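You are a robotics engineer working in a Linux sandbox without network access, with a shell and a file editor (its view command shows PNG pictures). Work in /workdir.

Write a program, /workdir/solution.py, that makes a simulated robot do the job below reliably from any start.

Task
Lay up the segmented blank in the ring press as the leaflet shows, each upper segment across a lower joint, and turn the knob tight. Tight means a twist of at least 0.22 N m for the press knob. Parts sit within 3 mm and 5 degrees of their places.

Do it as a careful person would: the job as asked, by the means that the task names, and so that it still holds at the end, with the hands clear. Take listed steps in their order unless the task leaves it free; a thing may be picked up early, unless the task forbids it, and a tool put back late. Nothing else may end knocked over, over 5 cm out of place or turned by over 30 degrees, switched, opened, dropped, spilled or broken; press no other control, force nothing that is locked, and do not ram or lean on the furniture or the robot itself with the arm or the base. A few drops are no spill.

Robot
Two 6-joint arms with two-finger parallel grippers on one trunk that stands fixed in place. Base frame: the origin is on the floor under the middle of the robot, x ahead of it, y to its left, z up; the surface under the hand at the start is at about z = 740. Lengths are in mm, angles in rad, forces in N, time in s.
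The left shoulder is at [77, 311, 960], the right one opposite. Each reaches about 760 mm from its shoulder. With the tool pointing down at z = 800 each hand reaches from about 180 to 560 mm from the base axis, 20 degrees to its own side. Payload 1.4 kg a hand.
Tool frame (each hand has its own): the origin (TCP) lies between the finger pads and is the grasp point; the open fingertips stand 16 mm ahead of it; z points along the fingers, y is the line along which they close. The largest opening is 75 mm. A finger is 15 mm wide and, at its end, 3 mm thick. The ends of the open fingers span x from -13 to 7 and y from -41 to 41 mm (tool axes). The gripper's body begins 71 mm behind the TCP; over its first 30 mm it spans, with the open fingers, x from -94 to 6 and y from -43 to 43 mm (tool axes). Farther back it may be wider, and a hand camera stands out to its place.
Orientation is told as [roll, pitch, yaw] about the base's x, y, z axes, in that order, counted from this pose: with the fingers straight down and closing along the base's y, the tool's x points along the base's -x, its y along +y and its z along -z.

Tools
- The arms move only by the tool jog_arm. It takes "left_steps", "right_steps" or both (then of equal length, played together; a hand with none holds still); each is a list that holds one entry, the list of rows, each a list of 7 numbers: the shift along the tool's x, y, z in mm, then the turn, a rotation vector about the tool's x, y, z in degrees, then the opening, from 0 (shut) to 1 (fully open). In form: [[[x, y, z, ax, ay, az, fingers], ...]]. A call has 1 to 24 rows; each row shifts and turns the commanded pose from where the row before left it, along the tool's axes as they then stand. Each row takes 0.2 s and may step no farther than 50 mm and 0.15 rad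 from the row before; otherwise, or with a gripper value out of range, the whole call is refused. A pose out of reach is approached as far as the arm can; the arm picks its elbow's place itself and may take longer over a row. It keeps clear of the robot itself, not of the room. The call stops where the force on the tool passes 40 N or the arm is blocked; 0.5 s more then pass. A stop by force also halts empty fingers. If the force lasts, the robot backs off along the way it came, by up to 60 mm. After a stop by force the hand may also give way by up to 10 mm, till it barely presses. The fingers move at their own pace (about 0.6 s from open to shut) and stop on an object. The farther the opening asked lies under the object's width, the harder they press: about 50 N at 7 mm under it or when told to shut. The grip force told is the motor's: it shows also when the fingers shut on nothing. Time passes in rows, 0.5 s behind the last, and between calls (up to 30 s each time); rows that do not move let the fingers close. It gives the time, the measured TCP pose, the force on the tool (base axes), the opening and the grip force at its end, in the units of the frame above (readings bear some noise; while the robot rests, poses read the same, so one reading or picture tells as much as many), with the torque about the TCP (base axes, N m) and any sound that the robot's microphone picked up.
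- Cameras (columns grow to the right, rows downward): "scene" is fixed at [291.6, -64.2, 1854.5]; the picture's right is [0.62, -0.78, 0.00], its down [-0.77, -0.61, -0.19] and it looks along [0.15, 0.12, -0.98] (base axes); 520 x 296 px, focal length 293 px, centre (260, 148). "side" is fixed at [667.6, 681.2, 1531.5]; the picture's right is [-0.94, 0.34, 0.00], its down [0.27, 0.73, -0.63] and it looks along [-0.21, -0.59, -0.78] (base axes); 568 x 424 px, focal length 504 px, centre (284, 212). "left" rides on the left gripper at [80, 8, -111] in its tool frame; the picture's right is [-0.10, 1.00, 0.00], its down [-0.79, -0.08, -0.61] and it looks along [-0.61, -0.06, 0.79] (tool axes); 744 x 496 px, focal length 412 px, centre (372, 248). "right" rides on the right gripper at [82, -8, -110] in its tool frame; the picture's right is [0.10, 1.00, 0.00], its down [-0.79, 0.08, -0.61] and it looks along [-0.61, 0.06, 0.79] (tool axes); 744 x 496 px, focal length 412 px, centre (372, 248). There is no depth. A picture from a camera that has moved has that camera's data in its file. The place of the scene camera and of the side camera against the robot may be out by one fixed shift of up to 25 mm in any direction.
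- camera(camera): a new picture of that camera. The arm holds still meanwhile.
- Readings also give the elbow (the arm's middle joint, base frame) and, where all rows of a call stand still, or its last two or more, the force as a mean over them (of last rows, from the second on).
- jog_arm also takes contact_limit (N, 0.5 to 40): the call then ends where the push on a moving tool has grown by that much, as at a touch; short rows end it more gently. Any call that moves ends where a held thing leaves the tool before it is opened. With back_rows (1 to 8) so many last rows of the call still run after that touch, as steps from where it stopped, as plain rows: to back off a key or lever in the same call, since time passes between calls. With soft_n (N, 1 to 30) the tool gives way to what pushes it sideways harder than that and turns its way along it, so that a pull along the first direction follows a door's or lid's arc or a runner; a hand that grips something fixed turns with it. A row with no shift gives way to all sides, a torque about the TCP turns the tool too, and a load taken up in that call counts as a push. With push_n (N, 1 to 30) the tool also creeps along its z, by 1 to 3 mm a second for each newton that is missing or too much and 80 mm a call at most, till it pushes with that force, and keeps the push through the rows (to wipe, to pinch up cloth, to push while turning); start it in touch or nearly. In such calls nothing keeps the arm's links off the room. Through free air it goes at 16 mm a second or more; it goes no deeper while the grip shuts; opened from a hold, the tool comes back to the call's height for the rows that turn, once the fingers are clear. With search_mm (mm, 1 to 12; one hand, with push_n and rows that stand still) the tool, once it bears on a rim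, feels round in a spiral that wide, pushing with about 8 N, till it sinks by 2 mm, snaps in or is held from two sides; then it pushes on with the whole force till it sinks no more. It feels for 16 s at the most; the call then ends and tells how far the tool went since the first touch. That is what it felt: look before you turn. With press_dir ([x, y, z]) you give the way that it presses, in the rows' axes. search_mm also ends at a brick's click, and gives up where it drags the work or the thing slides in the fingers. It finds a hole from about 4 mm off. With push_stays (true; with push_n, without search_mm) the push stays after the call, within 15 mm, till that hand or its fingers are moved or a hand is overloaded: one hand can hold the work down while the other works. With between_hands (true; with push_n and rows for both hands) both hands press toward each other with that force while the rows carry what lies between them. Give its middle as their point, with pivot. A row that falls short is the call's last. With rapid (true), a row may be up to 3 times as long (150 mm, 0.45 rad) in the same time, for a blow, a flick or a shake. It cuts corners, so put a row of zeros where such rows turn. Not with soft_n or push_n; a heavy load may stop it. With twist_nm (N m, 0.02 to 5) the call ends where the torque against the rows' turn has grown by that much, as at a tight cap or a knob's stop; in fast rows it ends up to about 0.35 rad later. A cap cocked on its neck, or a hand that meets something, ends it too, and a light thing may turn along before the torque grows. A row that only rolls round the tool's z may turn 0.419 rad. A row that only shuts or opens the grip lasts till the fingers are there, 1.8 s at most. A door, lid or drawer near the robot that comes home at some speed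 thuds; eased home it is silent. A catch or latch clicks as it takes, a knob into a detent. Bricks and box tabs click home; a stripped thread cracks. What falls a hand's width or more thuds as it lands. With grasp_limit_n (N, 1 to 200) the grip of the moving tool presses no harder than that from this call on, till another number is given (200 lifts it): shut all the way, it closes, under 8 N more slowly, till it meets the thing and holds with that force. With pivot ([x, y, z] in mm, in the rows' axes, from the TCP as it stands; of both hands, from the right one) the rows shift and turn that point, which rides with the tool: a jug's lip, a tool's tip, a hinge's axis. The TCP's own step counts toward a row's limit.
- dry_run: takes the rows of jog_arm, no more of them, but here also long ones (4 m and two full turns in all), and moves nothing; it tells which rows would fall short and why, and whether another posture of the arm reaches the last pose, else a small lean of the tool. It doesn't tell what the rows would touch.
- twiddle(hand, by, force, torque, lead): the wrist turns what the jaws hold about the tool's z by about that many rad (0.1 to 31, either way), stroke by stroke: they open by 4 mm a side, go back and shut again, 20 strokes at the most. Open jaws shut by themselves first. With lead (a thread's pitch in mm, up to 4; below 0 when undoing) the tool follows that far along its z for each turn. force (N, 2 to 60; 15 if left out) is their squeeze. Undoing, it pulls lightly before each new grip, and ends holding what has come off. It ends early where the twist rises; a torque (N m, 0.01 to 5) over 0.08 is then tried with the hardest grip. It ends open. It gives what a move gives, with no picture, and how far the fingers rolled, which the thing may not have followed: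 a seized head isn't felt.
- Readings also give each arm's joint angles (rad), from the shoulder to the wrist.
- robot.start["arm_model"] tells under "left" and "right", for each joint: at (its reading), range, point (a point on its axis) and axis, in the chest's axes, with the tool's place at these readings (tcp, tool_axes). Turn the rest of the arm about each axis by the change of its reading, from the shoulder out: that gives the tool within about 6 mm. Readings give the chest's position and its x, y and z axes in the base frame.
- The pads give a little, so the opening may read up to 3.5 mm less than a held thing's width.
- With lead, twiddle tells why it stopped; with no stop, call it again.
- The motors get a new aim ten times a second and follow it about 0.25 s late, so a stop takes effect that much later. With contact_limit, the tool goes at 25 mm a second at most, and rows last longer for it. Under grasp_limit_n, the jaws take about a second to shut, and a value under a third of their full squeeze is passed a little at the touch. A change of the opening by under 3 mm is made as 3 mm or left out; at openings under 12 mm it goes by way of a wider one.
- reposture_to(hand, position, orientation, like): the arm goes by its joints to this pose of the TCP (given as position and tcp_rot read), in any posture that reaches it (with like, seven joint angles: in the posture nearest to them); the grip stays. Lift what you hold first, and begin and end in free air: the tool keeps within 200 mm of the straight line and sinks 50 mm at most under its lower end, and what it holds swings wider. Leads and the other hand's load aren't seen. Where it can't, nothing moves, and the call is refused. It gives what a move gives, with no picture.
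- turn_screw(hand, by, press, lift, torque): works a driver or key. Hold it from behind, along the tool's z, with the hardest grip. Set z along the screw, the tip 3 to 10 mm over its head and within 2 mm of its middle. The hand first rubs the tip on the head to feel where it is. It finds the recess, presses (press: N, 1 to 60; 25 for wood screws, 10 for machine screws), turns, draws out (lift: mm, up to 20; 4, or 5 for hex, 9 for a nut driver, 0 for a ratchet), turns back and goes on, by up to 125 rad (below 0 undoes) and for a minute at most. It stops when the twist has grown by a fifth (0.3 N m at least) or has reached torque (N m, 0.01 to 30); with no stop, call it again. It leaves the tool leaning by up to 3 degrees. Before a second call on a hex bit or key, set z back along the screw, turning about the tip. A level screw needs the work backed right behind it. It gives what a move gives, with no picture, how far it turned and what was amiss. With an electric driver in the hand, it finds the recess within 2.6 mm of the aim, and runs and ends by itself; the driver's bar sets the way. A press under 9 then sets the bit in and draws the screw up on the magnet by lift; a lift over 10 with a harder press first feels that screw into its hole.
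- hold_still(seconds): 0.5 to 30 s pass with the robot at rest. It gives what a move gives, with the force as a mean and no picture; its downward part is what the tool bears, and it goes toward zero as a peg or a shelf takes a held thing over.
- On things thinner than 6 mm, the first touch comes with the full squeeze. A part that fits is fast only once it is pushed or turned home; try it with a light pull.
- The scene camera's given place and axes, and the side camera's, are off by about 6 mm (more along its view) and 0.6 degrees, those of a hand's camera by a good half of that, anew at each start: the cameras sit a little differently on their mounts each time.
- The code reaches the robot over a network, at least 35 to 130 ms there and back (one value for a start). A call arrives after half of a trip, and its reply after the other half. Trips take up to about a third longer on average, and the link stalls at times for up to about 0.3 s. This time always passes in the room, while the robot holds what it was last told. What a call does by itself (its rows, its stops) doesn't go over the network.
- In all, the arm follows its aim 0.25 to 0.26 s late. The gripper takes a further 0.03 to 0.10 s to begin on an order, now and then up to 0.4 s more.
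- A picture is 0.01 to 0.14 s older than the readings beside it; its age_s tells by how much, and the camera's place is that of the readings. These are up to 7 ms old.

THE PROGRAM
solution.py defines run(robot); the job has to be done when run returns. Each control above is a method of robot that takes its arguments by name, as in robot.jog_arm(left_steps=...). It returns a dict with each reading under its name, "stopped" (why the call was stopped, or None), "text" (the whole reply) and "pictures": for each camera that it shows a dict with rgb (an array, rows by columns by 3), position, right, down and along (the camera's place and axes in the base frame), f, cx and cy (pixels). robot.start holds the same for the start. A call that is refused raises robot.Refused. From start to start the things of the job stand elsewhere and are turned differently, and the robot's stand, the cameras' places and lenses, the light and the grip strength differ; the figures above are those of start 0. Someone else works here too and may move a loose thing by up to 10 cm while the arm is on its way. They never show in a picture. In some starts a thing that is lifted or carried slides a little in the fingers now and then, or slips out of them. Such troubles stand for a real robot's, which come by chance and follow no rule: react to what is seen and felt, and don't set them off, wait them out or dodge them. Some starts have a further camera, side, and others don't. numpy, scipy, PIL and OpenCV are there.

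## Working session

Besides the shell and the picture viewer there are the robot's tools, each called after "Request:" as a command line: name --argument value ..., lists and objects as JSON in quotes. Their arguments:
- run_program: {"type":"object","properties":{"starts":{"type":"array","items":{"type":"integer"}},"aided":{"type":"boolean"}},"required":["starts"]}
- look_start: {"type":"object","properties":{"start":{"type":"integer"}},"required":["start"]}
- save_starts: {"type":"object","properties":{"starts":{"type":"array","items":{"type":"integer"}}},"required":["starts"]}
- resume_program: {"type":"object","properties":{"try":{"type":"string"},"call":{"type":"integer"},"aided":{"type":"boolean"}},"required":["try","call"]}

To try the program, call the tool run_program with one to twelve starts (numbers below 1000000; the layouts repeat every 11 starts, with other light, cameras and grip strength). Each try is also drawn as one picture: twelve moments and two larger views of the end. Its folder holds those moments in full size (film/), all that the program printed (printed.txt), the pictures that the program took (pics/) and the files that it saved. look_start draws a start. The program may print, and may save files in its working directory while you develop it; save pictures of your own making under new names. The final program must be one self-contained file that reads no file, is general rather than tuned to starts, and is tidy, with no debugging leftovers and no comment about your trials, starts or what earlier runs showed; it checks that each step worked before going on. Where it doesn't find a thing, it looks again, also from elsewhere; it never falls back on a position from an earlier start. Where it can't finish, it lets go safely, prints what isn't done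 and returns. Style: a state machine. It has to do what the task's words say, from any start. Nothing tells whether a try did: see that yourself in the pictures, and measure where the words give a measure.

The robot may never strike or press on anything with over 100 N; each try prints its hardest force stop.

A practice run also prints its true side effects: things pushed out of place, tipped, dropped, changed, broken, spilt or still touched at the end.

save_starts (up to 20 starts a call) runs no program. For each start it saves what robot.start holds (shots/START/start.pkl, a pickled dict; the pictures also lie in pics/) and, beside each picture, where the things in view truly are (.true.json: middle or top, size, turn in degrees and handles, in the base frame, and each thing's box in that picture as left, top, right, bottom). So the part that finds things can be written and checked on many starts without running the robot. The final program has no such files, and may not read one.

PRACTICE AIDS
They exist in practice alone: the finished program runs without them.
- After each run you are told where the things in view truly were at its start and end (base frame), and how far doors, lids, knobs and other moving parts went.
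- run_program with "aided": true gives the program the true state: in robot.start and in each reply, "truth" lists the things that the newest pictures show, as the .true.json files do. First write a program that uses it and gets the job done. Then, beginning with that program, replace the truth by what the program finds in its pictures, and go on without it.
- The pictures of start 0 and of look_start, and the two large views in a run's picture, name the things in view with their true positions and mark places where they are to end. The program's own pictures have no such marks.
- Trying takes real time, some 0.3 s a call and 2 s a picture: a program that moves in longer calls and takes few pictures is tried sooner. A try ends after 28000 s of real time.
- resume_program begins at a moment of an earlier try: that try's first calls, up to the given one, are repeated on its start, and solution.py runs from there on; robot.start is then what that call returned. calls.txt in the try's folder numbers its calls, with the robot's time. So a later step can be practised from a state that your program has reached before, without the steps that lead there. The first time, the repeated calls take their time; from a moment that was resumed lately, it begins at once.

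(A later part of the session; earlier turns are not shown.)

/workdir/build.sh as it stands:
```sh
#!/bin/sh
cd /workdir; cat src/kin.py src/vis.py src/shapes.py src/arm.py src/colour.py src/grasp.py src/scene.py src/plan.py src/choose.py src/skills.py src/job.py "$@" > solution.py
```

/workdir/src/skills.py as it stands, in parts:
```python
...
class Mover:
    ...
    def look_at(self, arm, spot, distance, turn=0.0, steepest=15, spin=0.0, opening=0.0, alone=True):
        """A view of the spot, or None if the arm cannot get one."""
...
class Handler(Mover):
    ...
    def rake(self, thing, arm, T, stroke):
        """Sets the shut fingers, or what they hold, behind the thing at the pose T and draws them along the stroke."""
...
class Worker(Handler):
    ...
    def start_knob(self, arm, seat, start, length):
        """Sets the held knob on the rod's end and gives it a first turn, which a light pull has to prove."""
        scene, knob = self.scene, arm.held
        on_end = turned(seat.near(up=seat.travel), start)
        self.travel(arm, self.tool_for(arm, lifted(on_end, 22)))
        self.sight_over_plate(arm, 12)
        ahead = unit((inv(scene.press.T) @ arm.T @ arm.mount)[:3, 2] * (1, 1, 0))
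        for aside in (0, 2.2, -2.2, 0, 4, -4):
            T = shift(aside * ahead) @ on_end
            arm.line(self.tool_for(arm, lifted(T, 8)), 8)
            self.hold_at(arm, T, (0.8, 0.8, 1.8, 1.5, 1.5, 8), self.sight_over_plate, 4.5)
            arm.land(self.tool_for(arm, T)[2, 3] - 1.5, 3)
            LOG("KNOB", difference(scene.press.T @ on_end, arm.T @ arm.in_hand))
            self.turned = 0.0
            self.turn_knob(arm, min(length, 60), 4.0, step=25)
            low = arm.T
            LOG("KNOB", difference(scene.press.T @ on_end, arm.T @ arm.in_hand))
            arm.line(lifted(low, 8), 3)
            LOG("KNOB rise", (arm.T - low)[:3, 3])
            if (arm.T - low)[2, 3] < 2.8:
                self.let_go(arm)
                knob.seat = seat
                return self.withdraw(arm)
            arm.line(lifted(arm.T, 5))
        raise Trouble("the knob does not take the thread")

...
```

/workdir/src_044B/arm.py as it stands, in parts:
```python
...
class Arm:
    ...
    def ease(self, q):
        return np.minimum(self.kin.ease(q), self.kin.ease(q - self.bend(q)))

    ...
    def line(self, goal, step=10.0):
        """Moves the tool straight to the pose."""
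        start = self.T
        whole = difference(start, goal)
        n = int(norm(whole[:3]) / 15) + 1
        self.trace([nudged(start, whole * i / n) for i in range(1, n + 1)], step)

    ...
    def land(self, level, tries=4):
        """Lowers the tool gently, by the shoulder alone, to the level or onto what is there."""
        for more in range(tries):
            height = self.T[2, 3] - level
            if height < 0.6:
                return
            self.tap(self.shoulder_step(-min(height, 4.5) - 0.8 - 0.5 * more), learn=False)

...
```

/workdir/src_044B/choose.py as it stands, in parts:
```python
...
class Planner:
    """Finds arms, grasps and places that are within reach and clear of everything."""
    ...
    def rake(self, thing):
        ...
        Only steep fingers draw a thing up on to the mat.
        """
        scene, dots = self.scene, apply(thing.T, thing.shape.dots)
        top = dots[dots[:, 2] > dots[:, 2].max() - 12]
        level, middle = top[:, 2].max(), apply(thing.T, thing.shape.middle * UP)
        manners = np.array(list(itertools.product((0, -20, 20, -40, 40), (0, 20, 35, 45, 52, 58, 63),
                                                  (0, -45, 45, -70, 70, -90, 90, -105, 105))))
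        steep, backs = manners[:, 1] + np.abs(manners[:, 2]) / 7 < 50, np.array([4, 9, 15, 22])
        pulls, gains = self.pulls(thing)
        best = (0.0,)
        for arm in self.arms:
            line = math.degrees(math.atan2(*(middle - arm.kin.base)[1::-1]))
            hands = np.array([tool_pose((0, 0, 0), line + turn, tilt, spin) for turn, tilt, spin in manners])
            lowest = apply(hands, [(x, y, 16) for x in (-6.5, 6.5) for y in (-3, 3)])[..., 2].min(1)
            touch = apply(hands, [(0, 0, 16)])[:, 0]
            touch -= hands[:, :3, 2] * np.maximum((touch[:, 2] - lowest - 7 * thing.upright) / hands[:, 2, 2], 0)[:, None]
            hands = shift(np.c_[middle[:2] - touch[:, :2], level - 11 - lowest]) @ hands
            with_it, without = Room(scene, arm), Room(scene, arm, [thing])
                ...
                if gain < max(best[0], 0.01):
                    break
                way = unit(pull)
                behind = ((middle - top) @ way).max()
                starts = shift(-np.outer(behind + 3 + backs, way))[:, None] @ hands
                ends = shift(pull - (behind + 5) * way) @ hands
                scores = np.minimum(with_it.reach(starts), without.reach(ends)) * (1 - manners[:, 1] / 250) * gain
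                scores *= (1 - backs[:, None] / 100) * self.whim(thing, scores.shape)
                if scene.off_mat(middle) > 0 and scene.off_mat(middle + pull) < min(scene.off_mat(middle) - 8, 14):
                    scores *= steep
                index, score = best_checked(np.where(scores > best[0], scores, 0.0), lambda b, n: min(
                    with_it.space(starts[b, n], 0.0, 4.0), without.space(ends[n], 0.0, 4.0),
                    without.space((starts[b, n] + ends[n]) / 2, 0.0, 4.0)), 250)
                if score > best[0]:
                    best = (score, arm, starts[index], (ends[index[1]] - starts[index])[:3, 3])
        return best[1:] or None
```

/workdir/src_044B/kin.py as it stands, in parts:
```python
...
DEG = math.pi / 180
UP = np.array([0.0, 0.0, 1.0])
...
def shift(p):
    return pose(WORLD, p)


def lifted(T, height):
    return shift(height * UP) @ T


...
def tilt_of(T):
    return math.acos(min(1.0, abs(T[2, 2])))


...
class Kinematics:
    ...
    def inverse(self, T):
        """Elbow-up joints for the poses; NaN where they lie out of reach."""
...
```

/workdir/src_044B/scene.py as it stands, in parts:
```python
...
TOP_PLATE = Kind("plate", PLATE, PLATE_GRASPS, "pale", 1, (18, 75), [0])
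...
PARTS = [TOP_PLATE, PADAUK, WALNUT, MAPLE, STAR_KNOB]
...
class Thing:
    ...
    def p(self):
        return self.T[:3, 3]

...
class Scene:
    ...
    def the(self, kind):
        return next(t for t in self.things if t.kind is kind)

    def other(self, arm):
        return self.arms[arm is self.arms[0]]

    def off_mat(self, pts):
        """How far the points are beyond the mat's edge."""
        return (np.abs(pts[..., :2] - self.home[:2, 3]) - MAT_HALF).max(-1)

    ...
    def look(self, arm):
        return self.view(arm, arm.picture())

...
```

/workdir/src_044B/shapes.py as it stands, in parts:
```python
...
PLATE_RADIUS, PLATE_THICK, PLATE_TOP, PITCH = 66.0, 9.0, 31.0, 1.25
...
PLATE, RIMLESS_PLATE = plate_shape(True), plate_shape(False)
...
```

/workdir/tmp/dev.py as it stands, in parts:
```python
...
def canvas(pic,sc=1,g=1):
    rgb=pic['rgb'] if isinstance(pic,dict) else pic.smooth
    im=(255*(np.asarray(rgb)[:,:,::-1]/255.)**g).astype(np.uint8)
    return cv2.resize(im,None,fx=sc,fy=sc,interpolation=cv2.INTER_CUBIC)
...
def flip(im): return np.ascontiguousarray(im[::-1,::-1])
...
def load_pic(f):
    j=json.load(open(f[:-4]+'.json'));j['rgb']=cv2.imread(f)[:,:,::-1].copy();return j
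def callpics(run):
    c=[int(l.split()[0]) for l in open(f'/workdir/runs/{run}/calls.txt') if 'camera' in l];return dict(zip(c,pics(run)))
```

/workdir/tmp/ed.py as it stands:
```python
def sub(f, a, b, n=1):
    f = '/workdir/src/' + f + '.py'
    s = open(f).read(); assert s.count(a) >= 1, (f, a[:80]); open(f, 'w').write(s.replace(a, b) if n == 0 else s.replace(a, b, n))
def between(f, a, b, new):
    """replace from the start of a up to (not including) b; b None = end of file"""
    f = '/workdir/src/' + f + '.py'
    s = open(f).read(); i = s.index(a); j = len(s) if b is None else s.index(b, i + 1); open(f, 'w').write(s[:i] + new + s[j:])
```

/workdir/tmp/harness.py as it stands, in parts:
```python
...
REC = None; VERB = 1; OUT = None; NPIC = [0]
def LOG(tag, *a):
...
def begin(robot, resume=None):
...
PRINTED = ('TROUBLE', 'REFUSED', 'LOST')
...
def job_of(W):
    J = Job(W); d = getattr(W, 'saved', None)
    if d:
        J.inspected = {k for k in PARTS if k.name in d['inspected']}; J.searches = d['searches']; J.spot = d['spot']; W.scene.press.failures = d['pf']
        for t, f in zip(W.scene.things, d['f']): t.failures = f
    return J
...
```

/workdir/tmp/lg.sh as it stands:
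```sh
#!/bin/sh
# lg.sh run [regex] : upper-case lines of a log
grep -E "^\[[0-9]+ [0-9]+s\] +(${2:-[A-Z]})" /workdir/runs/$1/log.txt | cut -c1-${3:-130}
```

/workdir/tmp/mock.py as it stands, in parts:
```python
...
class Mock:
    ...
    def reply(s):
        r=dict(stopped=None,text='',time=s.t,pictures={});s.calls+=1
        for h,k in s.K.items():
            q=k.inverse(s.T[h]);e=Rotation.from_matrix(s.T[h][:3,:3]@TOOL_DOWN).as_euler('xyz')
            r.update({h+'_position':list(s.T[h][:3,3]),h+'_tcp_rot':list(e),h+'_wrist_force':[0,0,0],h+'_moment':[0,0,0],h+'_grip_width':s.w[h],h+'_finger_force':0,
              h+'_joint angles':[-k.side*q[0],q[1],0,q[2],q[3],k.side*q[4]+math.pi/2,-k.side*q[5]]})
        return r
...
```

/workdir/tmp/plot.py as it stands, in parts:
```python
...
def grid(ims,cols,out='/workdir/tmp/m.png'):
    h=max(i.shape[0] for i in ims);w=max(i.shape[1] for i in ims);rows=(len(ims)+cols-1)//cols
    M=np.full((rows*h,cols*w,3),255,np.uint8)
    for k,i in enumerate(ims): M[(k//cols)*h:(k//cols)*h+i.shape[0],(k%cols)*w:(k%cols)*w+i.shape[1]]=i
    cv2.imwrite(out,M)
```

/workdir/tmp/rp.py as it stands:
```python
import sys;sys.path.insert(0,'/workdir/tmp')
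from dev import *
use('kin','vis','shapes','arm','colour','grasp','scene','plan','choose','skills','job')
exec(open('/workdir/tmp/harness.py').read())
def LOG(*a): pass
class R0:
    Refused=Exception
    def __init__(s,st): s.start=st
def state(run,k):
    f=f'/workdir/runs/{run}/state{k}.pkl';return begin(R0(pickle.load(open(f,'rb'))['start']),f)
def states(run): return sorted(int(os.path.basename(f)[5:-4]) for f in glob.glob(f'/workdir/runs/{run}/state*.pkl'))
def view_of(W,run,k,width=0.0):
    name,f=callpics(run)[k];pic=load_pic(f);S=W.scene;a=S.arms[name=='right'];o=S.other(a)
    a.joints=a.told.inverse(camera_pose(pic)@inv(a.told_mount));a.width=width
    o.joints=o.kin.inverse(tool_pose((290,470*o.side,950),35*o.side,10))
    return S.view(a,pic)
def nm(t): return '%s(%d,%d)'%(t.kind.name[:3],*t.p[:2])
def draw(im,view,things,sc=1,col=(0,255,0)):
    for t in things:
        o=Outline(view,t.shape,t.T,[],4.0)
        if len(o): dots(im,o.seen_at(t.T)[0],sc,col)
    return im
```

View /workdir/runs/044_start61/film.png

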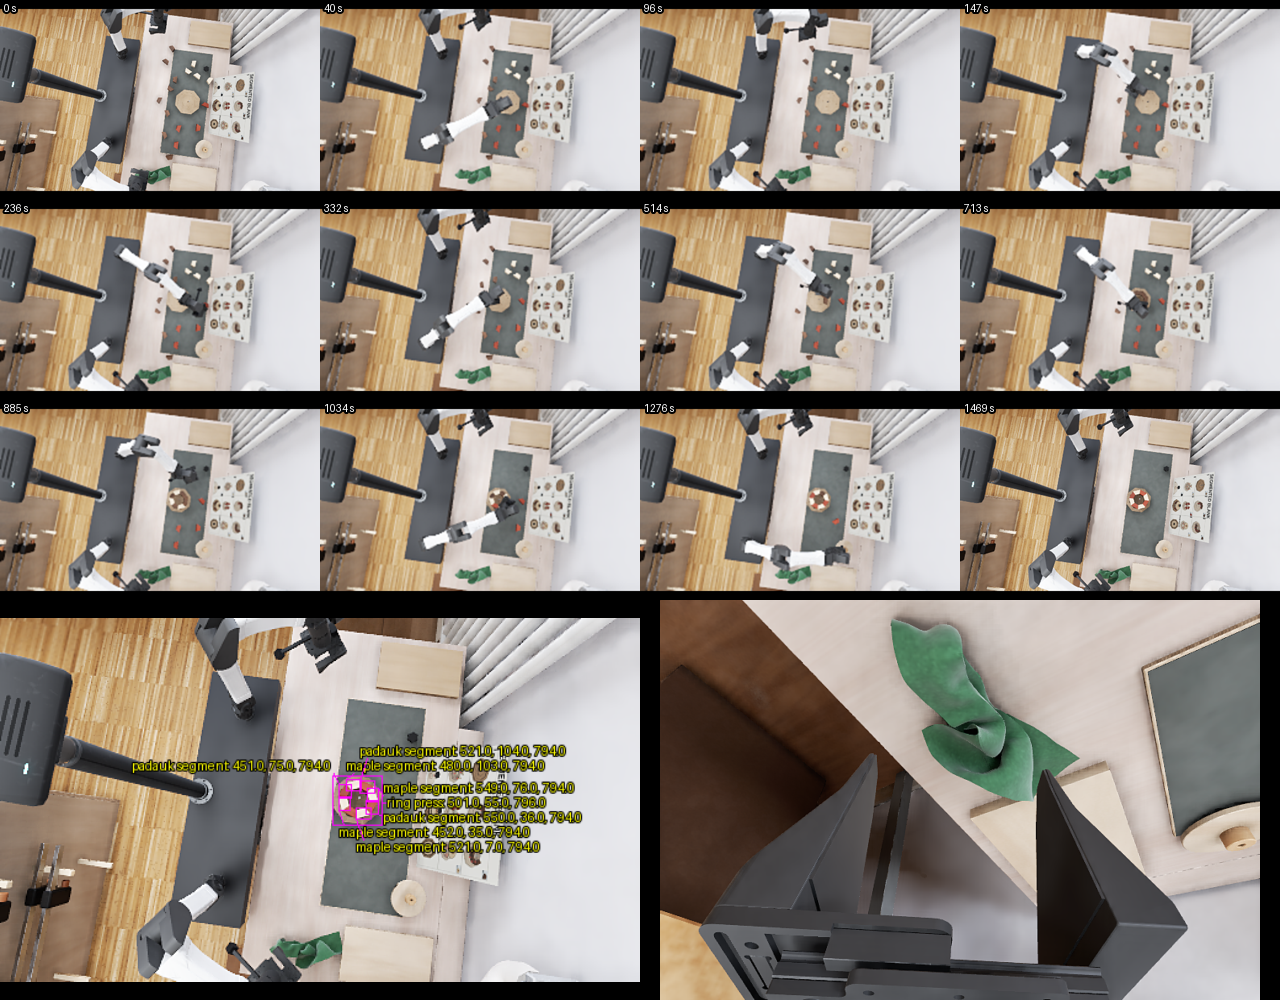

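```bash
cd /workdir/tmp && cat > e46.py <<'E'
from ed import *
sub('choose','''                if scene.off_mat(middle) > 0 and scene.off_mat(middle + pull) < min(scene.off_mat(middle) - 8, 14):''','''                if beyond > 0 and scene.off_mat(middle + pull) < min(scene.off_mat(middle) - 8, 14):''')
sub('choose','''        pulls, gains = self.pulls(thing)
        best = (0.0,)''','''        beyond = scene.off_mat(middle) - (thing.shape is PLATE) * (PLATE_RADIUS - 15)
        pulls, gains = self.pulls(thing)
        best = (0.0,)''')
E
cat > h3.py <<'E'
from rp import *
for k in (58,138,701,759,808):
    W=state('044_start61',k);S=W.scene;P=Planner(S);t=S.the(TOP_PLATE)
    r=P.rake(t); print(k,t.p.round(),r and (r[0].name,r[2].round(),round(tilt_of(r[1])/DEG),r[0].ease(r[0].kin.inverse(r[1])).round(1)))
for dx in (5,10,15,20,30):
    t.T=shift((dx,0,0))@t.T; r=P.rake(t); print(dx,t.p.round(),r and (r[0].name,r[2].round(),round(tilt_of(r[1])/DEG),r[0].ease(r[0].kin.inverse(r[1])).round(1))); t.T=shift((-dx,0,0))@t.T
E
python3 h3.py | head -2; python3 e46.py; python3 h3.py; cat ../src/plan.py
```

```text
58 [ 742. -278.  747.] None
138 [ 744. -276.  747.] None
58 [ 742. -278.  747.] ('right', array([-76.,  31.,   0.]), 58, np.float64(13.1))
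138 [ 744. -276.  747.] ('right', array([-62., -62.,   0.]), 63, np.float64(16.8))
701 [ 742. -278.  746.] ('right', array([-62., -62.,   0.]), 63, np.float64(17.7))
759 [ 744. -278.  747.] ('right', array([-62., -62.,   0.]), 63, np.float64(16.7))
808 [ 740. -279.  745.] ('right', array([-76.,  31.,   0.]), 58, np.float64(13.7))
5 [ 745. -279.  745.] ('right', array([-76.,  31.,   0.]), 58, np.float64(15.5))
10 [ 750. -279.  745.] ('right', array([-71.,  29.,   0.]), 58, np.float64(10.9))
15 [ 755. -279.  745.] ('right', array([-88.,  36.,   0.]), 58, np.float64(4.3))
20 [ 760. -279.  745.] None
30 [ 770. -279.  745.] ('right', array([-62.,  62.,   0.]), 63, np.float64(8.4))


# --------------------------------------------------------------------------- free room and ways through it

# Furniture: the robot's own bench in the base frame; mat, leaflet stand, boards and cloth around the press's home.
BENCH = box((-150, 190), (-430, 430), (700, 895))
SURROUNDINGS = [box((-MAT_HALF[0], MAT_HALF[0]), (-MAT_HALF[1], MAT_HALF[1]), (-30, 0)),
                Solid([(x, y, z) for y in (-340, 340) for x, z in ((182, -9), (380, 270), (380, -9))]),
                box((-60, 300), (462, 700), (-30, 16)), box((-60, 300), (-700, -462), (-30, 16)),
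                box((-290, -60), (-700, -490), (-30, 45))]


def hand_dots(side):
    """Points over the hand with the fingers shut, the room each needs, and the way each moves as they open."""
    parts = [(s, 13.0, 5.0, 0) for s in PALM] + [(s, 13.0, 3.0, 0) for s in CAMERA[side]]
    for way, (tip, root) in FINGERS.items():
        parts += [(tip, 4.5, 0.0, way), (root, 8.0, 1.5, way)]
    dots = [s.surface(spacing) for s, spacing, _, _ in parts]
    room, ways = (np.concatenate([np.full(len(d), part[i]) for d, part in zip(dots, parts)]) for i in (2, 3))
    return np.concatenate(dots), room, np.outer(ways, (0, 0.5, 0))


HAND_DOTS = {side: hand_dots(side) for side in (1, -1)}
FAR, LIFT = 28.0, 32.0


class Room:
    """The obstacles as they stand, for asking how near a hand comes to them."""

    def __init__(self, scene, arm, left_out=(), added=()):
        self.arm = arm
        bodies = scene.bodies(arm.held, *left_out) + list(added) + [([BENCH], np.eye(4), 0)]
        bodies += [([s], scene.home, 0) for s in SURROUNDINGS]
        self.solids = [(s, inv(T)) for solids, T, _ in bodies for s in solids]
        corners = [apply(T, s.corners) for solids, T, _ in bodies for s in solids]
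        self.low = np.array([c.min(0) for c in corners]) - FAR
        self.high = np.array([c.max(0) for c in corners]) + FAR

    def gaps(self, pts):
        """The distance of each point from the nearest obstacle, up to FAR."""
        flat = pts.reshape(-1, 3)
        out = np.minimum(flat[:, 2] - TABLE_Z, FAR)
        x, y, z = flat.T.copy()
        for i in np.flatnonzero(((self.low < flat.max(0)) & (self.high > flat.min(0))).all(1)):
            (solid, back), low, high = self.solids[i], self.low[i], self.high[i]
            near = np.flatnonzero((z < high[2]) & (y > low[1]) & (y < high[1]) & (x > low[0]) & (x < high[0]))
            if len(near):
                out[near] = np.minimum(out[near], solid.distance(apply(back, flat[near])))
        return out.reshape(pts.shape[:-1])

    def clearance(self, T, width, load=None):
        """The room to spare around the hand, and the points it carries, at each pose of a stack."""
        dots, room, ways = HAND_DOTS[self.arm.side]
        dots = dots + ways * width
        if load is not None:
            dots, room = np.r_[dots, load], np.r_[room, np.zeros(len(load))]
        return np.concatenate([(self.gaps(apply(T[i:i + 100], dots)) - room).min(-1) for i in range(0, len(T), 100)])

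    def reach(self, T):
        """How well the arm reaches the poses and the air above them: 0 for not at all, 1 for easily."""
        ease = np.minimum(*(self.arm.ease(self.arm.kin.inverse(lifted(T, height))) for height in (0, LIFT)))
        return np.clip((ease - 3) / 17, 0, 1)

    def space(self, T, opening, enough=2.2):
        """How freely the open hand comes down to the pose: 0 for not at all, 1 for easily."""
        return np.clip(self.clearance(np.array([lifted(T, height) for height in (0, LIFT / 2, LIFT)]), opening).min() / enough, 0, 1)

    def rate(self, T, grasps):
        """For each grasp, how well it takes a thing at the pose."""
        tools = T @ grasps.T
        rating = self.reach(tools)
        for i in np.flatnonzero(rating):
            rating[i] = min(rating[i], self.space(tools[i], grasps.opening[i]))
        return rating

    def raised(self, q, height):
        """The joints for the same pose higher up, and drawn in where it would be out of reach."""
        kin = self.arm.kin
        inward = -np.array([math.cos(q[0]), math.sin(q[0]), 0.0])
        qs = kin.inverse(shift(height * UP + np.outer(np.arange(0, 90, 6), inward)) @ kin.forward(q))
        fit = self.arm.ease(qs) > min(self.arm.ease(q), 6.0) - 1.0
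        return qs[fit.argmax()] if fit.any() else q - [0, height / 500, 0, 0, 0, 0]

    def way(self, goal, width, load=None):
        """Joint waypoints to the goal: the lowest way that keeps well clear of everything."""
        kin, start = self.arm.kin, self.arm.q
        heights = kin.forward(np.array([start, goal]))[:, 2, 3]
        spare = self.clearance(kin.forward(np.array([start, goal])), width, load)
        best = (-math.inf,)
        for level in (0, *(heights.min() + np.array([15, 30, 50, 75, 105, 140, 190]))):
            lifts = np.maximum(level - heights, 0)
            knots = np.array([start, self.raised(start, lifts[0]), self.raised(goal, lifts[1]), goal])
            counts = (4, int(np.abs(knots[2] - knots[1]).max() / (1.5 * DEG)) + 2, 4)
            T = kin.forward(np.concatenate([np.linspace(a, b, k) for a, b, k in zip(knots, knots[1:], counts)]))
            away, clearance = norm(T[:, None, :3, 3] - T[[0, -1], :3, 3]), self.clearance(T, width, load)
            needed = np.minimum((spare - 1.5 + 0.1 * away).min(1), 12.0)
            wanted = np.minimum((spare - 1.5 + 0.5 * away).min(1), 20.0)
            safety, comfort = (clearance - needed).min(), (clearance - wanted)[4:-4].min()
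            best = max(best, (2 * min(safety, 0) + min(comfort, 0), safety, knots[1:]), key=lambda entry: entry[0])
            if best[0] >= 0:
                break
        if best[1] < -6:
            raise Trouble(f"no free way for the {self.arm.name} arm")
        return best[2]

    def way_out(self, width):
        """Joint waypoints straight up to where the fingers may open or shut."""
        for height in range(int(LIFT), 130, 10):
            qs = np.array([self.raised(self.arm.q, h) for h in (height / 3, height)])
            if self.clearance(self.arm.kin.forward(qs[1:]), 0.0)[0] > 9 and self.clearance(self.arm.kin.forward(qs[1:]), width)[0] > 5:
                break
        return qs

    def viewpoint(self, spot, distance, turn, steepest, spin, opening):
        """Joints with which the camera looks down on the spot from that far, or None; turn is off the arm's line."""
        arm = self.arm
        heading = math.degrees(math.atan2(*(spot - arm.kin.base)[1::-1])) + turn
        R = np.array([tool_pose((0, 0, 0), heading, slant - 27, spin) for slant in range(steepest, 76, 5)])
        aim = arm.mount[:3, 3] + distance * (arm.mount[:3, :3] @ unit((0, -0.12 if opening else -0.19, 1)))
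        T = shift(spot) @ R @ shift(-aim)
        qs = arm.kin.inverse(T)
        fit = (arm.ease(qs) > 9) & (self.clearance(T, max(arm.width, opening)) > 14)
        return qs[fit.argmax()] if fit.any() else None
```

```bash
cd /workdir && sed -n '/FOUND/,$p' runs/044_start74/log.txt | grep -E "TROUBLE|RAK|NOW|STAGED|SEARCH|FOUND|HOOK|pick p|refit|afresh|ASKEW|TIPPED" | cut -c1-110 | head -110; echo; sh tmp/lg.sh 044_start63 "TROUBLE|RAKE|  NOW|NOW|STAGED|SEARCH|FOUND|HOOK|TIPPED" 110
```

```text
[56 128s] FOUND 18 []
[59 136s] afresh 0.58 0.44
[59 136s] refit q0.58 s0.82 d[-4.4 -2.4 -2.5  0.1  0.9  0.6]
[71 153s] refit q0.91 s1.00 d[-0.1 -0.8  0.2 -0.5  0.3  1.2]
[71 153s] STAGED wal [341.  -6. 751.]
[75 164s] refit q0.91 s1.00 d[-5.1  4.   2.1  0.4  0.4  0.2]
[88 182s] refit q0.89 s1.00 d[-0.3  0.3  3.2  0.4  0.2 -0.4]
[88 182s] STAGED wal [ 344. -113.  754.]
[104 216s] RAKE pla [ 727. -382.  748.] 0 right [-40. -40.] 58
[107 223s] refit q0.76 s1.00 d[-1.4 -3.4 -0.3 -0.3  0.5 -5.2]
[109 227s] RAKING [-1.   0.4  1.1]
[115 239s]   NOW (array([-20.6, -24.9,  -1.4]), 1)
[118 247s] afresh 0.66 0.00
[118 247s] refit q0.66 s0.65 d[ 0.8  1.1  0.9 -0.1  0.2 -7.8]
[120 250s] afresh 0.66 0.00
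[120 250s] refit q0.66 s0.55 d[ 1.1 -0.4  0.3  0.  -0.1 -6.2]
[128 262s] HOOK right 239 [743.4 -94.8 753.9]
[132 273s] afresh 0.66 0.66
[132 273s] refit q0.66 s0.89 d[-9.5 -1.  -5.1  2.8  2.   2.2]
[135 279s] RAKING [0.4 2.  6.4]
[147 305s] afresh 0.66 0.00
[147 305s] refit q0.66 s0.51 d[-0.9 -0.1  1.1 -0.   0.2  0.4]
[147 305s] STAGED pla [ 704. -406.  747.]
[153 317s] RAKE map [702.  99. 760.] 1 left [-58. -24.] 52
[158 332s] afresh 0.65 0.66
[158 332s] refit q0.65 s0.75 d[-1.3  0.9 -2.1 -1.4  4.6  0.5]
[159 334s] RAKING [-1.3  0.9 -1.9]
[165 348s]   NOW (array([-39.4, -13.9,  -0.7]), 0)
[168 355s] refit q0.71 s1.00 d[  6.6  -5.   -0.6   0.5   0.4 -13. ]
[184 384s] TIPPED (array([ 1.1,  9.9, -6. ]), 0)
[184 384s] STAGED wal [480. 113. 765.]
[188 395s] afresh 0.63 0.00
[188 395s] refit q0.63 s0.47 d[-2.8 -1.3 -1.7 -0.5  0.3  7.4]
[196 407s] HOOK right 239 [748.6 -93.9 758.7]
[200 417s] afresh 0.20 0.29
[200 417s] refit q0.29 s0.94 d[-15.    5.   -5.8 -20.7   8.  -46.1]
[200 417s] TROUBLE the padauk segment is not where it was
[209 436s] afresh 0.64 0.00
[209 436s] refit q0.64 s0.49 d[ 0.3 -0.7 -1.6 -0.4  0.2  0. ]
[209 436s] STAGED pla [ 704. -405.  747.]
[218 452s] afresh 0.66 0.00
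[218 452s] refit q0.66 s0.52 d[ 0.4  1.   0.1 -0.   0.   0.8]
[225 462s] HOOK right 239 [ 743.5 -112.9  761.1]
[229 472s] afresh 0.26 0.28
[229 472s] refit q0.26 s0.88 d[ 1.5 16.7  8.9  3.4 -3.2 -4.5]
[229 472s] TROUBLE the padauk segment is not where it was
[238 490s] afresh 0.65 0.00
[238 490s] refit q0.65 s0.47 d[-0.2 -0.4 -0.1 -0.1  0.1 -0. ]
[238 490s] STAGED pla [ 701. -405.  747.]
[247 508s] afresh 0.64 0.00
[247 508s] refit q0.64 s0.52 d[ 0.7  1.1  0.   0.1  0.  -8. ]
[255 518s] HOOK right 239 [ 741.4 -113.1  761.2]
[259 529s] afresh 0.27 0.26
[259 529s] refit q0.27 s0.96 d[ 8.4 -2.1  3.4  0.4  1.9 -1. ]
[259 529s] TROUBLE the padauk segment is not where it was
[268 548s] afresh 0.66 0.00
[268 548s] refit q0.66 s0.50 d[-0.7  0.2 -0.1  0.   0.   6.4]
[268 548s] STAGED pla [ 700. -405.  747.]
[277 565s] afresh 0.66 0.00
[277 565s] refit q0.66 s0.55 d[ 0.7  0.2  0.1  0.1 -0.1  7.3]
[284 576s] HOOK right 239 [ 737.7 -123.   759.7]
[288 585s] afresh 0.22 0.39
[288 585s] refit q0.39 s1.00 d[ -0.4  -7.3   6.4  83.9  -3.  -72.4]
[288 585s] TROUBLE the padauk segment is not where it was
[297 603s] afresh 0.65 0.00
[297 603s] refit q0.65 s0.49 d[-0.3  0.1  0.   0.1 -0.1  5.7]
[297 603s] STAGED pla [ 701. -404.  747.]
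[306 621s] afresh 0.68 0.00
[306 621s] refit q0.68 s0.51 d[-0.1 -0.5  0.1 -0.1  0.   5.8]
[314 632s] HOOK right 229 [ 743.9 -100.2  757.5]
[318 642s] afresh 0.12 0.26
[318 642s] refit q0.26 s1.00 d[ -18.3   11.9    6.9   89.5  -64.7 -125.3]
[318 642s] TROUBLE the padauk segment is not where it was
[327 661s] afresh 0.65 0.00
[327 661s] refit q0.65 s0.49 d[-0.9 -1.2  0.1 -0.1  0.1 -8. ]
[327 661s] STAGED pla [ 699. -404.  747.]
[337 683s] refit q0.83 s1.00 d[-2.7  1.1 -0.8  0.1  0.3  0.6]
[350 702s] refit q0.91 s1.00 d[-1.  -0.2 -0.7  0.6  0.4  0.5]
[350 702s] STAGED map [586.  83. 759.]
[354 712s] afresh 0.64 0.00
[354 712s] refit q0.64 s0.54 d[-0.1 -0.2 -0.1  0.  -0.1 -4.9]
[360 721s] HOOK right 239 [ 737.2 -120.3  759.8]
[364 730s] afresh 0.15 0.32
[364 730s] refit q0.32 s0.96 d[  1.4  -6.5   3.3  86.8  -6.2 -68.2]
[364 730s] TROUBLE the padauk segment is not where it was
[373 748s] afresh 0.65 0.00
[373 748s] refit q0.65 s0.48 d[-0.3  0.4 -0.3  0.  -0.1 -0.2]
[373 748s] STAGED pla [ 696. -403.  747.]
[378 760s] ASKEW pad [ 718. -119.  772.] 33 False
[385 779s] SEARCH ['padauk segment']
[389 786s] SEARCH ['padauk segment']
[393 794s] SEARCH ['padauk segment']
[396 801s] SEARCH ['padauk segment']
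[399 811s] SEARCH ['padauk segment']
[402 817s] SEARCH []
[406 829s] afresh 0.63 0.00
[406 829s] refit q0.63 s0.53 d[ 0.5 -0.1  0.1  0.1 -0.1 -4.4]
[412 838s] HOOK right 9 [745.8 -80.5 761.1]
[416 847s] afresh 0.10 0.00
[416 847s] refit q0.10 s0.91 d[16.2 -4.5 -9.3 -3.3 -1.8 -8.1]
[416 847s] TROUBLE the padauk segment is not where it was
[425 864s] afresh 0.63 0.00
[425 864s] refit q0.63 s0.50 d[-0.3  0.3 -0.1  0.1 -0.1  5.8]
[425 864s] STAGED pla [ 697. -401.  747.]
[430 874s] ASKEW pad [ 705. -101.  776.] 31 False
[436 885s] afresh 0.64 0.00
[436 885s] refit q0.64 s0.54 d[0.6 0.7 0.1 0.  0.1 7. ]
[443 895s] HOOK right 239 [ 743.1 -113.   760.9]
[447 904s] afresh 0.13 0.32
[447 904s] refit q0.32 s1.00 d[ -4.3  -0.7  -0.5  -5.2 -13.9  65.4]

[56 127s] FOUND 18 []
[71 151s] STAGED wal [343.  -4. 752.]
[88 182s] STAGED wal [ 344. -114.  754.]
[101 212s] RAKE pla [ 726. -384.  748.] 0 right [-49.  49.] 63
[112 238s]   NOW (array([-20.8,  19.6,  -1.2]), 0)
[121 253s] HOOK right 239 [743.3 -95.8 754. ]
[140 297s] STAGED pla [ 702. -364.  746.]
[166 350s] TIPPED (array([ 0.5,  3.8, -4.9]), 1)
[166 350s] STAGED wal [475. 166. 766.]
[177 372s] HOOK right 9 [745.  -97.4 754.2]
[196 414s] STAGED pla [ 701. -362.  746.]
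[212 444s] HOOK right 239 [ 751.4 -101.3  754. ]
[231 488s] STAGED pla [ 698. -362.  746.]
[238 504s] RAKE pad [ 724. -102.  760.] 0 right [-58.  24.] 58
[252 543s]   NOW (array([-23.9,  12.8,  -0.3]), 1)
[252 543s] RAKE pad [701. -89. 760.] 1 right [-58.  58.] 58
[262 565s]   NOW (array([-25.7,  32.9,   1.1]), 0)
[262 565s] RAKE pad [675. -56. 761.] 0 right [-62.  62.] 52
[274 593s]   NOW (array([-33.6,  29. ,  -1.2]), 0)
[293 632s] STAGED pad [ 343. -230.  749.]
[622 1143s] STAGED map [475. 109. 758.]
[779 1374s] STAGED pad [ 564. -226.  758.]
[900 1566s] TROUBLE the knob is not on the rod
[917 1606s] TROUBLE the knob is not on the rod
[934 1649s] TROUBLE the knob is not on the rod
[951 1691s] TROUBLE the knob is not on the rod
[968 1734s] TROUBLE the knob is not on the rod
[985 1776s] TROUBLE the knob is not on the rod
[1002 1818s] TROUBLE the knob is not on the rod
[1019 1859s] TROUBLE the knob is not on the rod
[1036 1900s] TROUBLE the knob is not on the rod
[1053 1942s] TROUBLE the knob is not on the rod
[1070 1984s] TROUBLE the knob is not on the rod
[1087 2026s] TROUBLE the knob is not on the rod
[1104 2068s] TROUBLE the knob is not on the rod
```

```bash
cd /workdir && sed -n '/FOUND/,$p' runs/044_start74/log.txt | grep -E "TROUBLE|RAK|NOW|STAGED pad|SEARCH|HOOK|ASKEW|TIPPED" | cut -c1-110 | sed -n '38,70p'; grep -E "RAKING" runs/044_start63/log.txt; python3 - <<'E'
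import sys;sys.path.insert(0,'/workdir/tmp')
from rp import *
ims=[]
for run,ks in (('044_start74',(132,136,150,200,212,229)),('044_start63',(125,129,143,185,220,235))):
    cp=callpics(run)
    for k in ks:
        k=min(cp,key=lambda c:abs(c-k));im=flip(canvas(load_pic(cp[k][1]),1,.8))[120:446,150:594];cv2.putText(im,run[-2:]+':%d'%k,(4,16),0,.6,(0,255,255),2);ims.append(im)
grid(ims,3)
E
```

```text
[519 1057s] ASKEW pad [ 740. -102.  757.] 43 True
[533 1088s] HOOK right 229 [ 740.  -101.6  757. ]
[540 1104s] RAKING [-1.3 -0.8 -5.2]
[567 1155s] HOOK right 229 [749.7 -99.  753.9]
[574 1171s] RAKING [-1.8  0.9 -5.2]
[604 1234s] HOOK right 229 [754.4 -99.6 753.6]
[611 1249s] RAKING [-2.6  0.2 -5.8]
[639 1302s] HOOK right 9 [750.5 -96.5 753.9]
[646 1316s] RAKING [-1.5 -0.3 -6.1]
[675 1378s] HOOK right 9 [753.8 -97.3 753.7]
[682 1393s] RAKING [-2.3  0.4 -6.7]
[707 1441s] HOOK right 229 [743.5 -92.6 751.3]
[714 1458s] RAKING [-1.3 -1.  -5.8]
[1132 2097s] STAGED pad [ 611. -201.  759.]
[1186 2174s] STAGED pad [ 586. -281.  758.]
[1361 2449s] TROUBLE the knob is not on the rod
[1378 2491s] TROUBLE the knob is not on the rod
[1395 2531s] TROUBLE the knob is not on the rod
[106 224s] RAKING [-1.   1.   0.4]
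[128 270s] RAKING [-0.5  3.8  3.1]
[184 388s] RAKING [-0.7 -0.3 -4.3]
[219 462s] RAKING [-1.9  2.  -4.1]
[246 527s] RAKING [-3.2 -0.8 -3. ]
[256 553s] RAKING [0.1 3.  1.6]
[266 574s] RAKING [ 0.4  0.9 -0.1]
```

View /workdir/tmp/m.png

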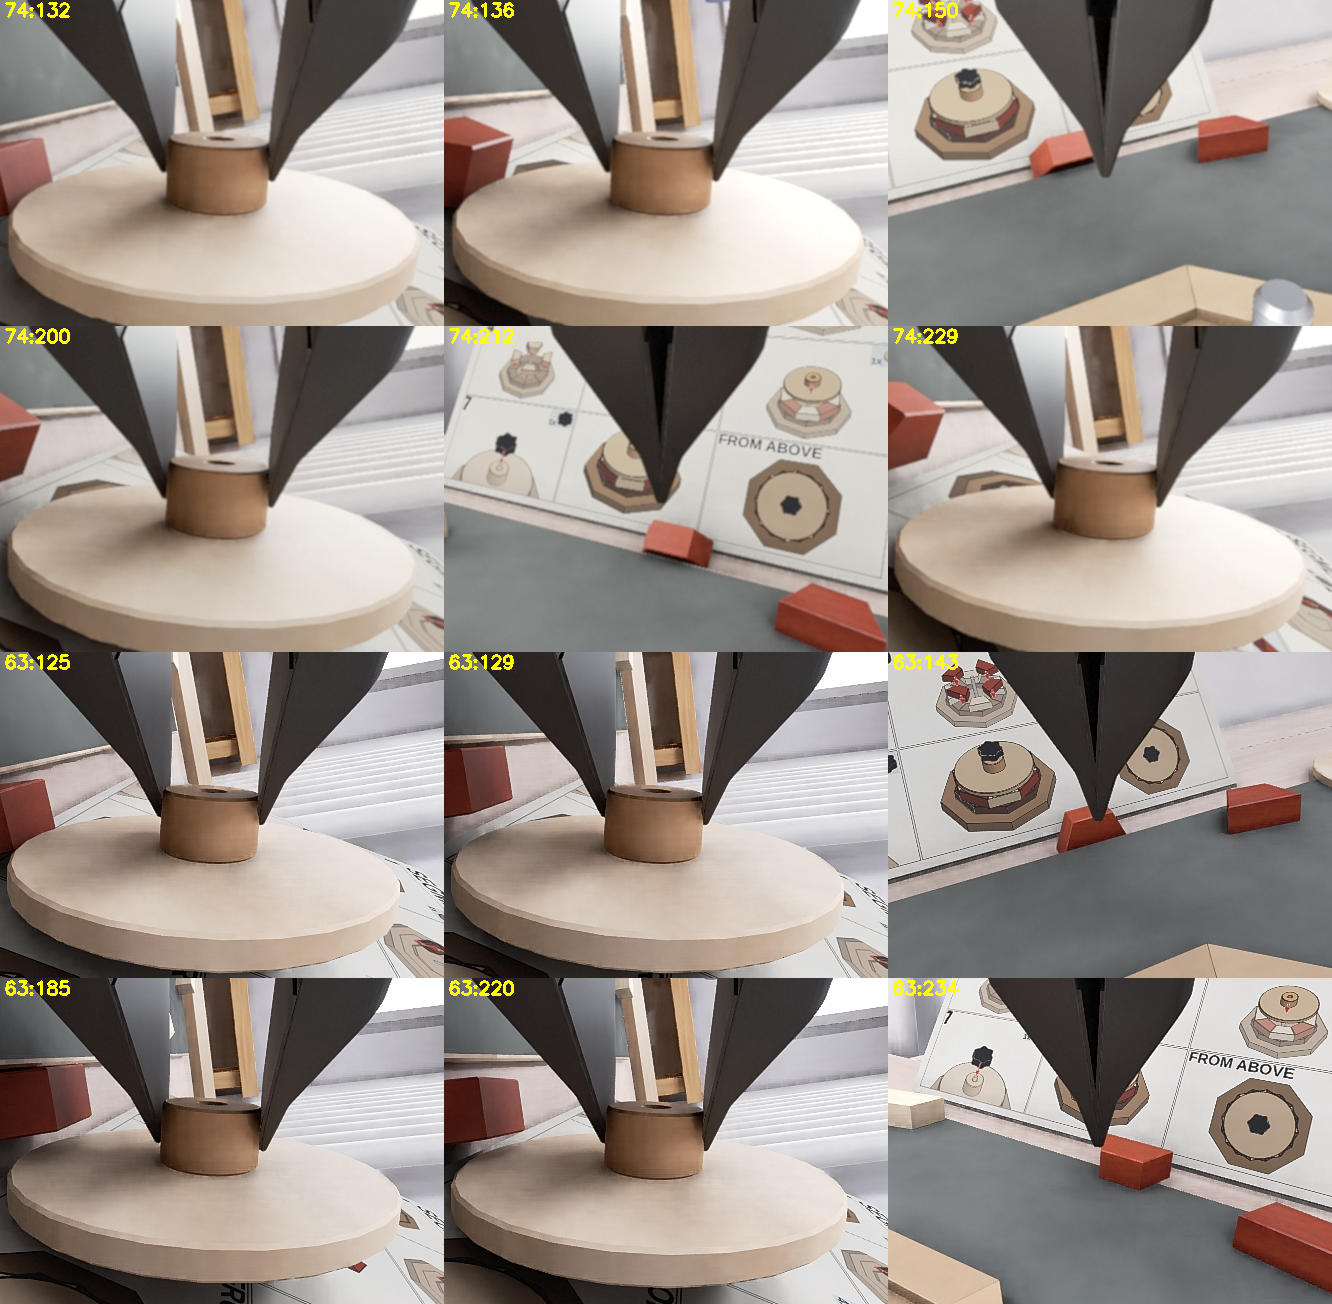

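```bash
cd /workdir/tmp && cat > e47.py <<'E'
from ed import *
sub('skills','''            arm.line(lifted(low, 8), 3)
            LOG("KNOB rise", (arm.T - low)[:3, 3])
            if (arm.T - low)[2, 3] < 2.8:
''','''            arm.line(lifted(low, 8), 3)  # dev
            LOG("KNOB rise", (arm.T - low)[:3, 3])
            arm.line(lifted(low, 18), 4)
            LOG("KNOB rise", (arm.T - low)[:3, 3])
            if (arm.T - low)[2, 3] < 5.5:
''')
E
python3 e47.py; cat > res.py <<'E'
RESUME='/workdir/runs/044_start63/state865.pkl'
def run(robot):
    W = begin(robot, RESUME); J = job_of(W); S = W.scene
    global PRINTED; PRINTED += ('KNOB', 'KNOB rise', 'state', 'TWIST', 'hold')
    J.inspected = set(PARTS)
    state = J.choose
    while state.__name__ != 'start_knob':
        LOG('state', state.__name__); state = state()
    arm = J.transfer.arm; land = arm.land; line = arm.line; seen = []
    def land2(*a):
        land(*a)
        if not seen: W.look_at(S.other(arm), S.press.p + 85 * UP, 220, 0, 65, alone=False); seen.append(1)
        else: S.look(S.other(arm))
        print('pic', REC.n)
    arm.land = land2
    tk = W.turn_knob
    def tk2(*a, **k):
        r = tk(*a, **k); S.look(S.other(arm)); S.look(arm); print('pic', REC.n, REC.reply['left_wrist_force']); return r
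    W.turn_knob = tk2
    lg = W.let_go
    def lg2(*a):
        print('force', REC.reply['left_wrist_force']); S.look(S.other(arm)); lg(*a); S.look(S.other(arm)); print('pic', REC.n)
    W.let_go = lg2
    state(); S.look(S.other(arm)); print('pic', REC.n)
E
cd ..; ./build.sh tmp/harness.py tmp/res.py
```

```text
(no output)
```

Request:
resume_program --try "044_start63" --call 865

```text
start 63: the program ran to its end; ended at 1578 s after 52 calls; force stops 0; side effects: none; picture: runs/045_start63/film.png
truly, at the start (base frame, mm): ring press middle [570.0, -50.0, 796.0], turned -90.0 degrees; walnut segment middle [434.0, -9.0, 760.0], turned -101.0 degrees; walnut segment middle [339.0, 91.0, 751.0], turned 126.0 degrees; walnut segment middle [348.0, 303.0, 751.0], turned 25.0 degrees; walnut segment middle [459.0, 374.0, 754.0], turned -4.0 degrees; walnut segment middle [525.0, -205.0, 760.0], turned -90.0 degrees; walnut segment middle [393.0, -122.0, 751.0], turned 110.0 degrees; walnut segment middle [294.0, -342.0, 751.0], turned 107.0 degrees; walnut segment middle [464.0, -441.0, 760.0], turned 102.0 degrees; maple segment middle [698.0, 91.0, 760.0], turned -76.0 degrees; maple segment middle [578.0, 111.0, 760.0], turned 39.0 degrees; maple segment middle [557.0, 204.0, 760.0], turned -18.0 degrees; maple segment middle [621.0, 323.0, 760.0], turned 140.0 degrees; padauk segment middle [740.0, -106.0, 754.0], turned -91.0 degrees; padauk segment middle [689.0, -217.0, 760.0], turned 80.0 degrees; padauk segment middle [525.0, -290.0, 760.0], turned -90.0 degrees
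truly, at the end (base frame, mm): ring press middle [487.0, -66.0, 796.0], turned -90.0 degrees; walnut segment middle [487.0, -14.0, 772.0], turned 0.0 degrees; walnut segment middle [435.0, -66.0, 772.0], turned -90.0 degrees; walnut segment middle [450.0, -29.0, 772.0], turned 45.0 degrees; walnut segment middle [450.0, -104.0, 772.0], turned 136.0 degrees; walnut segment middle [524.0, -102.0, 772.0], turned -135.0 degrees; walnut segment middle [538.0, -65.0, 772.0], turned -90.0 degrees; maple segment middle [507.0, -114.0, 794.0], turned -158.0 degrees; maple segment middle [535.0, -46.0, 794.0], turned -68.0 degrees; maple segment middle [466.0, -19.0, 794.0], turned 23.0 degrees; maple segment middle [439.0, -88.0, 794.0], turned 112.0 degrees; padauk segment middle [507.0, -17.0, 794.0], turned -22.0 degrees; padauk segment middle [535.0, -85.0, 794.0], turned -113.0 degrees; padauk segment middle [467.0, -116.0, 794.0], turned 157.0 degrees; padauk segment middle [437.0, -48.0, 794.0], turned 66.0 degrees; press plate middle [487.0, -66.0, 820.0], turned 59.0 degrees
[865 1498s] state choose
[865 1498s] state pick
[880 1525s] hold [ 2.2  1.3  0.2  0.3 -0.7 -0.1] [-2.4, -1.4, 2.4, -0.2, 0.5, 0.0]
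[885 1530s] hold [0.6 1.2 1.5 0.4 0.2 0.5] [-1.2, -1.4, 1.7, -0.3, -0.1, -0.1]
[888 1534s] hold [-0.3  0.1  3.3  0.3  0.8  1.4] [-0.6, -0.2, 0.7, -0.2, -0.3, -0.2]
pic 890
[890 1536s] KNOB [ 0.2  0.  -1.4  0.3  0.4  1.5]
pic 893 [-1.0, 0.3, -0.2]
[893 1541s] KNOB [ -2.6  -2.1  -2.3  -0.1   0.5 -58.3]
[894 1543s] KNOB rise [-1.4  1.   3.6]
[895 1546s] KNOB rise [-1.6  1.9 12.8]
[899 1558s] hold [ 2.1 -1.6  7.   0.4 -0.3  0.1] [-3.8, 2.1, -1.4, -0.3, 0.7, -0.0]
[902 1561s] hold [-0.8  1.4  5.2  1.1 -0.  -0.8] [-0.1, -1.2, -0.5, -0.8, 0.4, 0.1]
[904 1562s] hold [-0.9  0.2  5.6  0.9  0.2 -0.1] [-0.1, 0.1, -0.7, -0.6, 0.3, 0.0]
pic 907
[907 1565s] KNOB [-2.2 -2.1 -1.7  1.  -0.2 -0. ]
pic 910 [-4.7, 3.2, -0.9]
[910 1569s] KNOB [ -3.4  -1.6  -3.4   0.8  -0.4 -59.6]
[911 1572s] KNOB rise [-1.6  0.7  1.7]
[912 1574s] KNOB rise [-4.6  4.2  4.7]
force [0.3, -1.5, -1.5]
pic 915
pic 917
```

```bash
cd /workdir; ls runs/045_start63/pics | tr '\n' ' '; python3 - <<'E'
import sys;sys.path.insert(0,'/workdir/tmp')
from rp import *
fs=sorted(glob.glob('/workdir/runs/045_start63/pics/*_right.png'))
ims=[]
for f in fs[-8:]:
    im=cv2.imread(f)[::-1,::-1][90:350,252:492]; im=(255*(im/255.)**0.7).astype(np.uint8); im=cv2.resize(im,None,fx=1.5,fy=1.5,interpolation=cv2.INTER_CUBIC);cv2.putText(im,os.path.basename(f),(4,16),0,.6,(0,255,255),2);ims.append(im)
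grid(ims,4)
E
```

```text
928_left.json 928_left.png 932_left.json 932_left.png 938_left.json 938_left.png 941_left.json 941_left.png 943_left.json 943_left.png 948_left.json 948_left.png 951_left.json 951_left.png 955_right.json 955_right.png 956_left.json 956_left.png 962_left.json 962_left.png 965_left.json 965_left.png 968_left.json 968_left.png 971_right.json 971_right.png 973_right.json 973_right.png 974_left.json 974_left.png 977_right.json 977_right.png 979_right.json 979_right.png 981_right.json 981_right.png 
```

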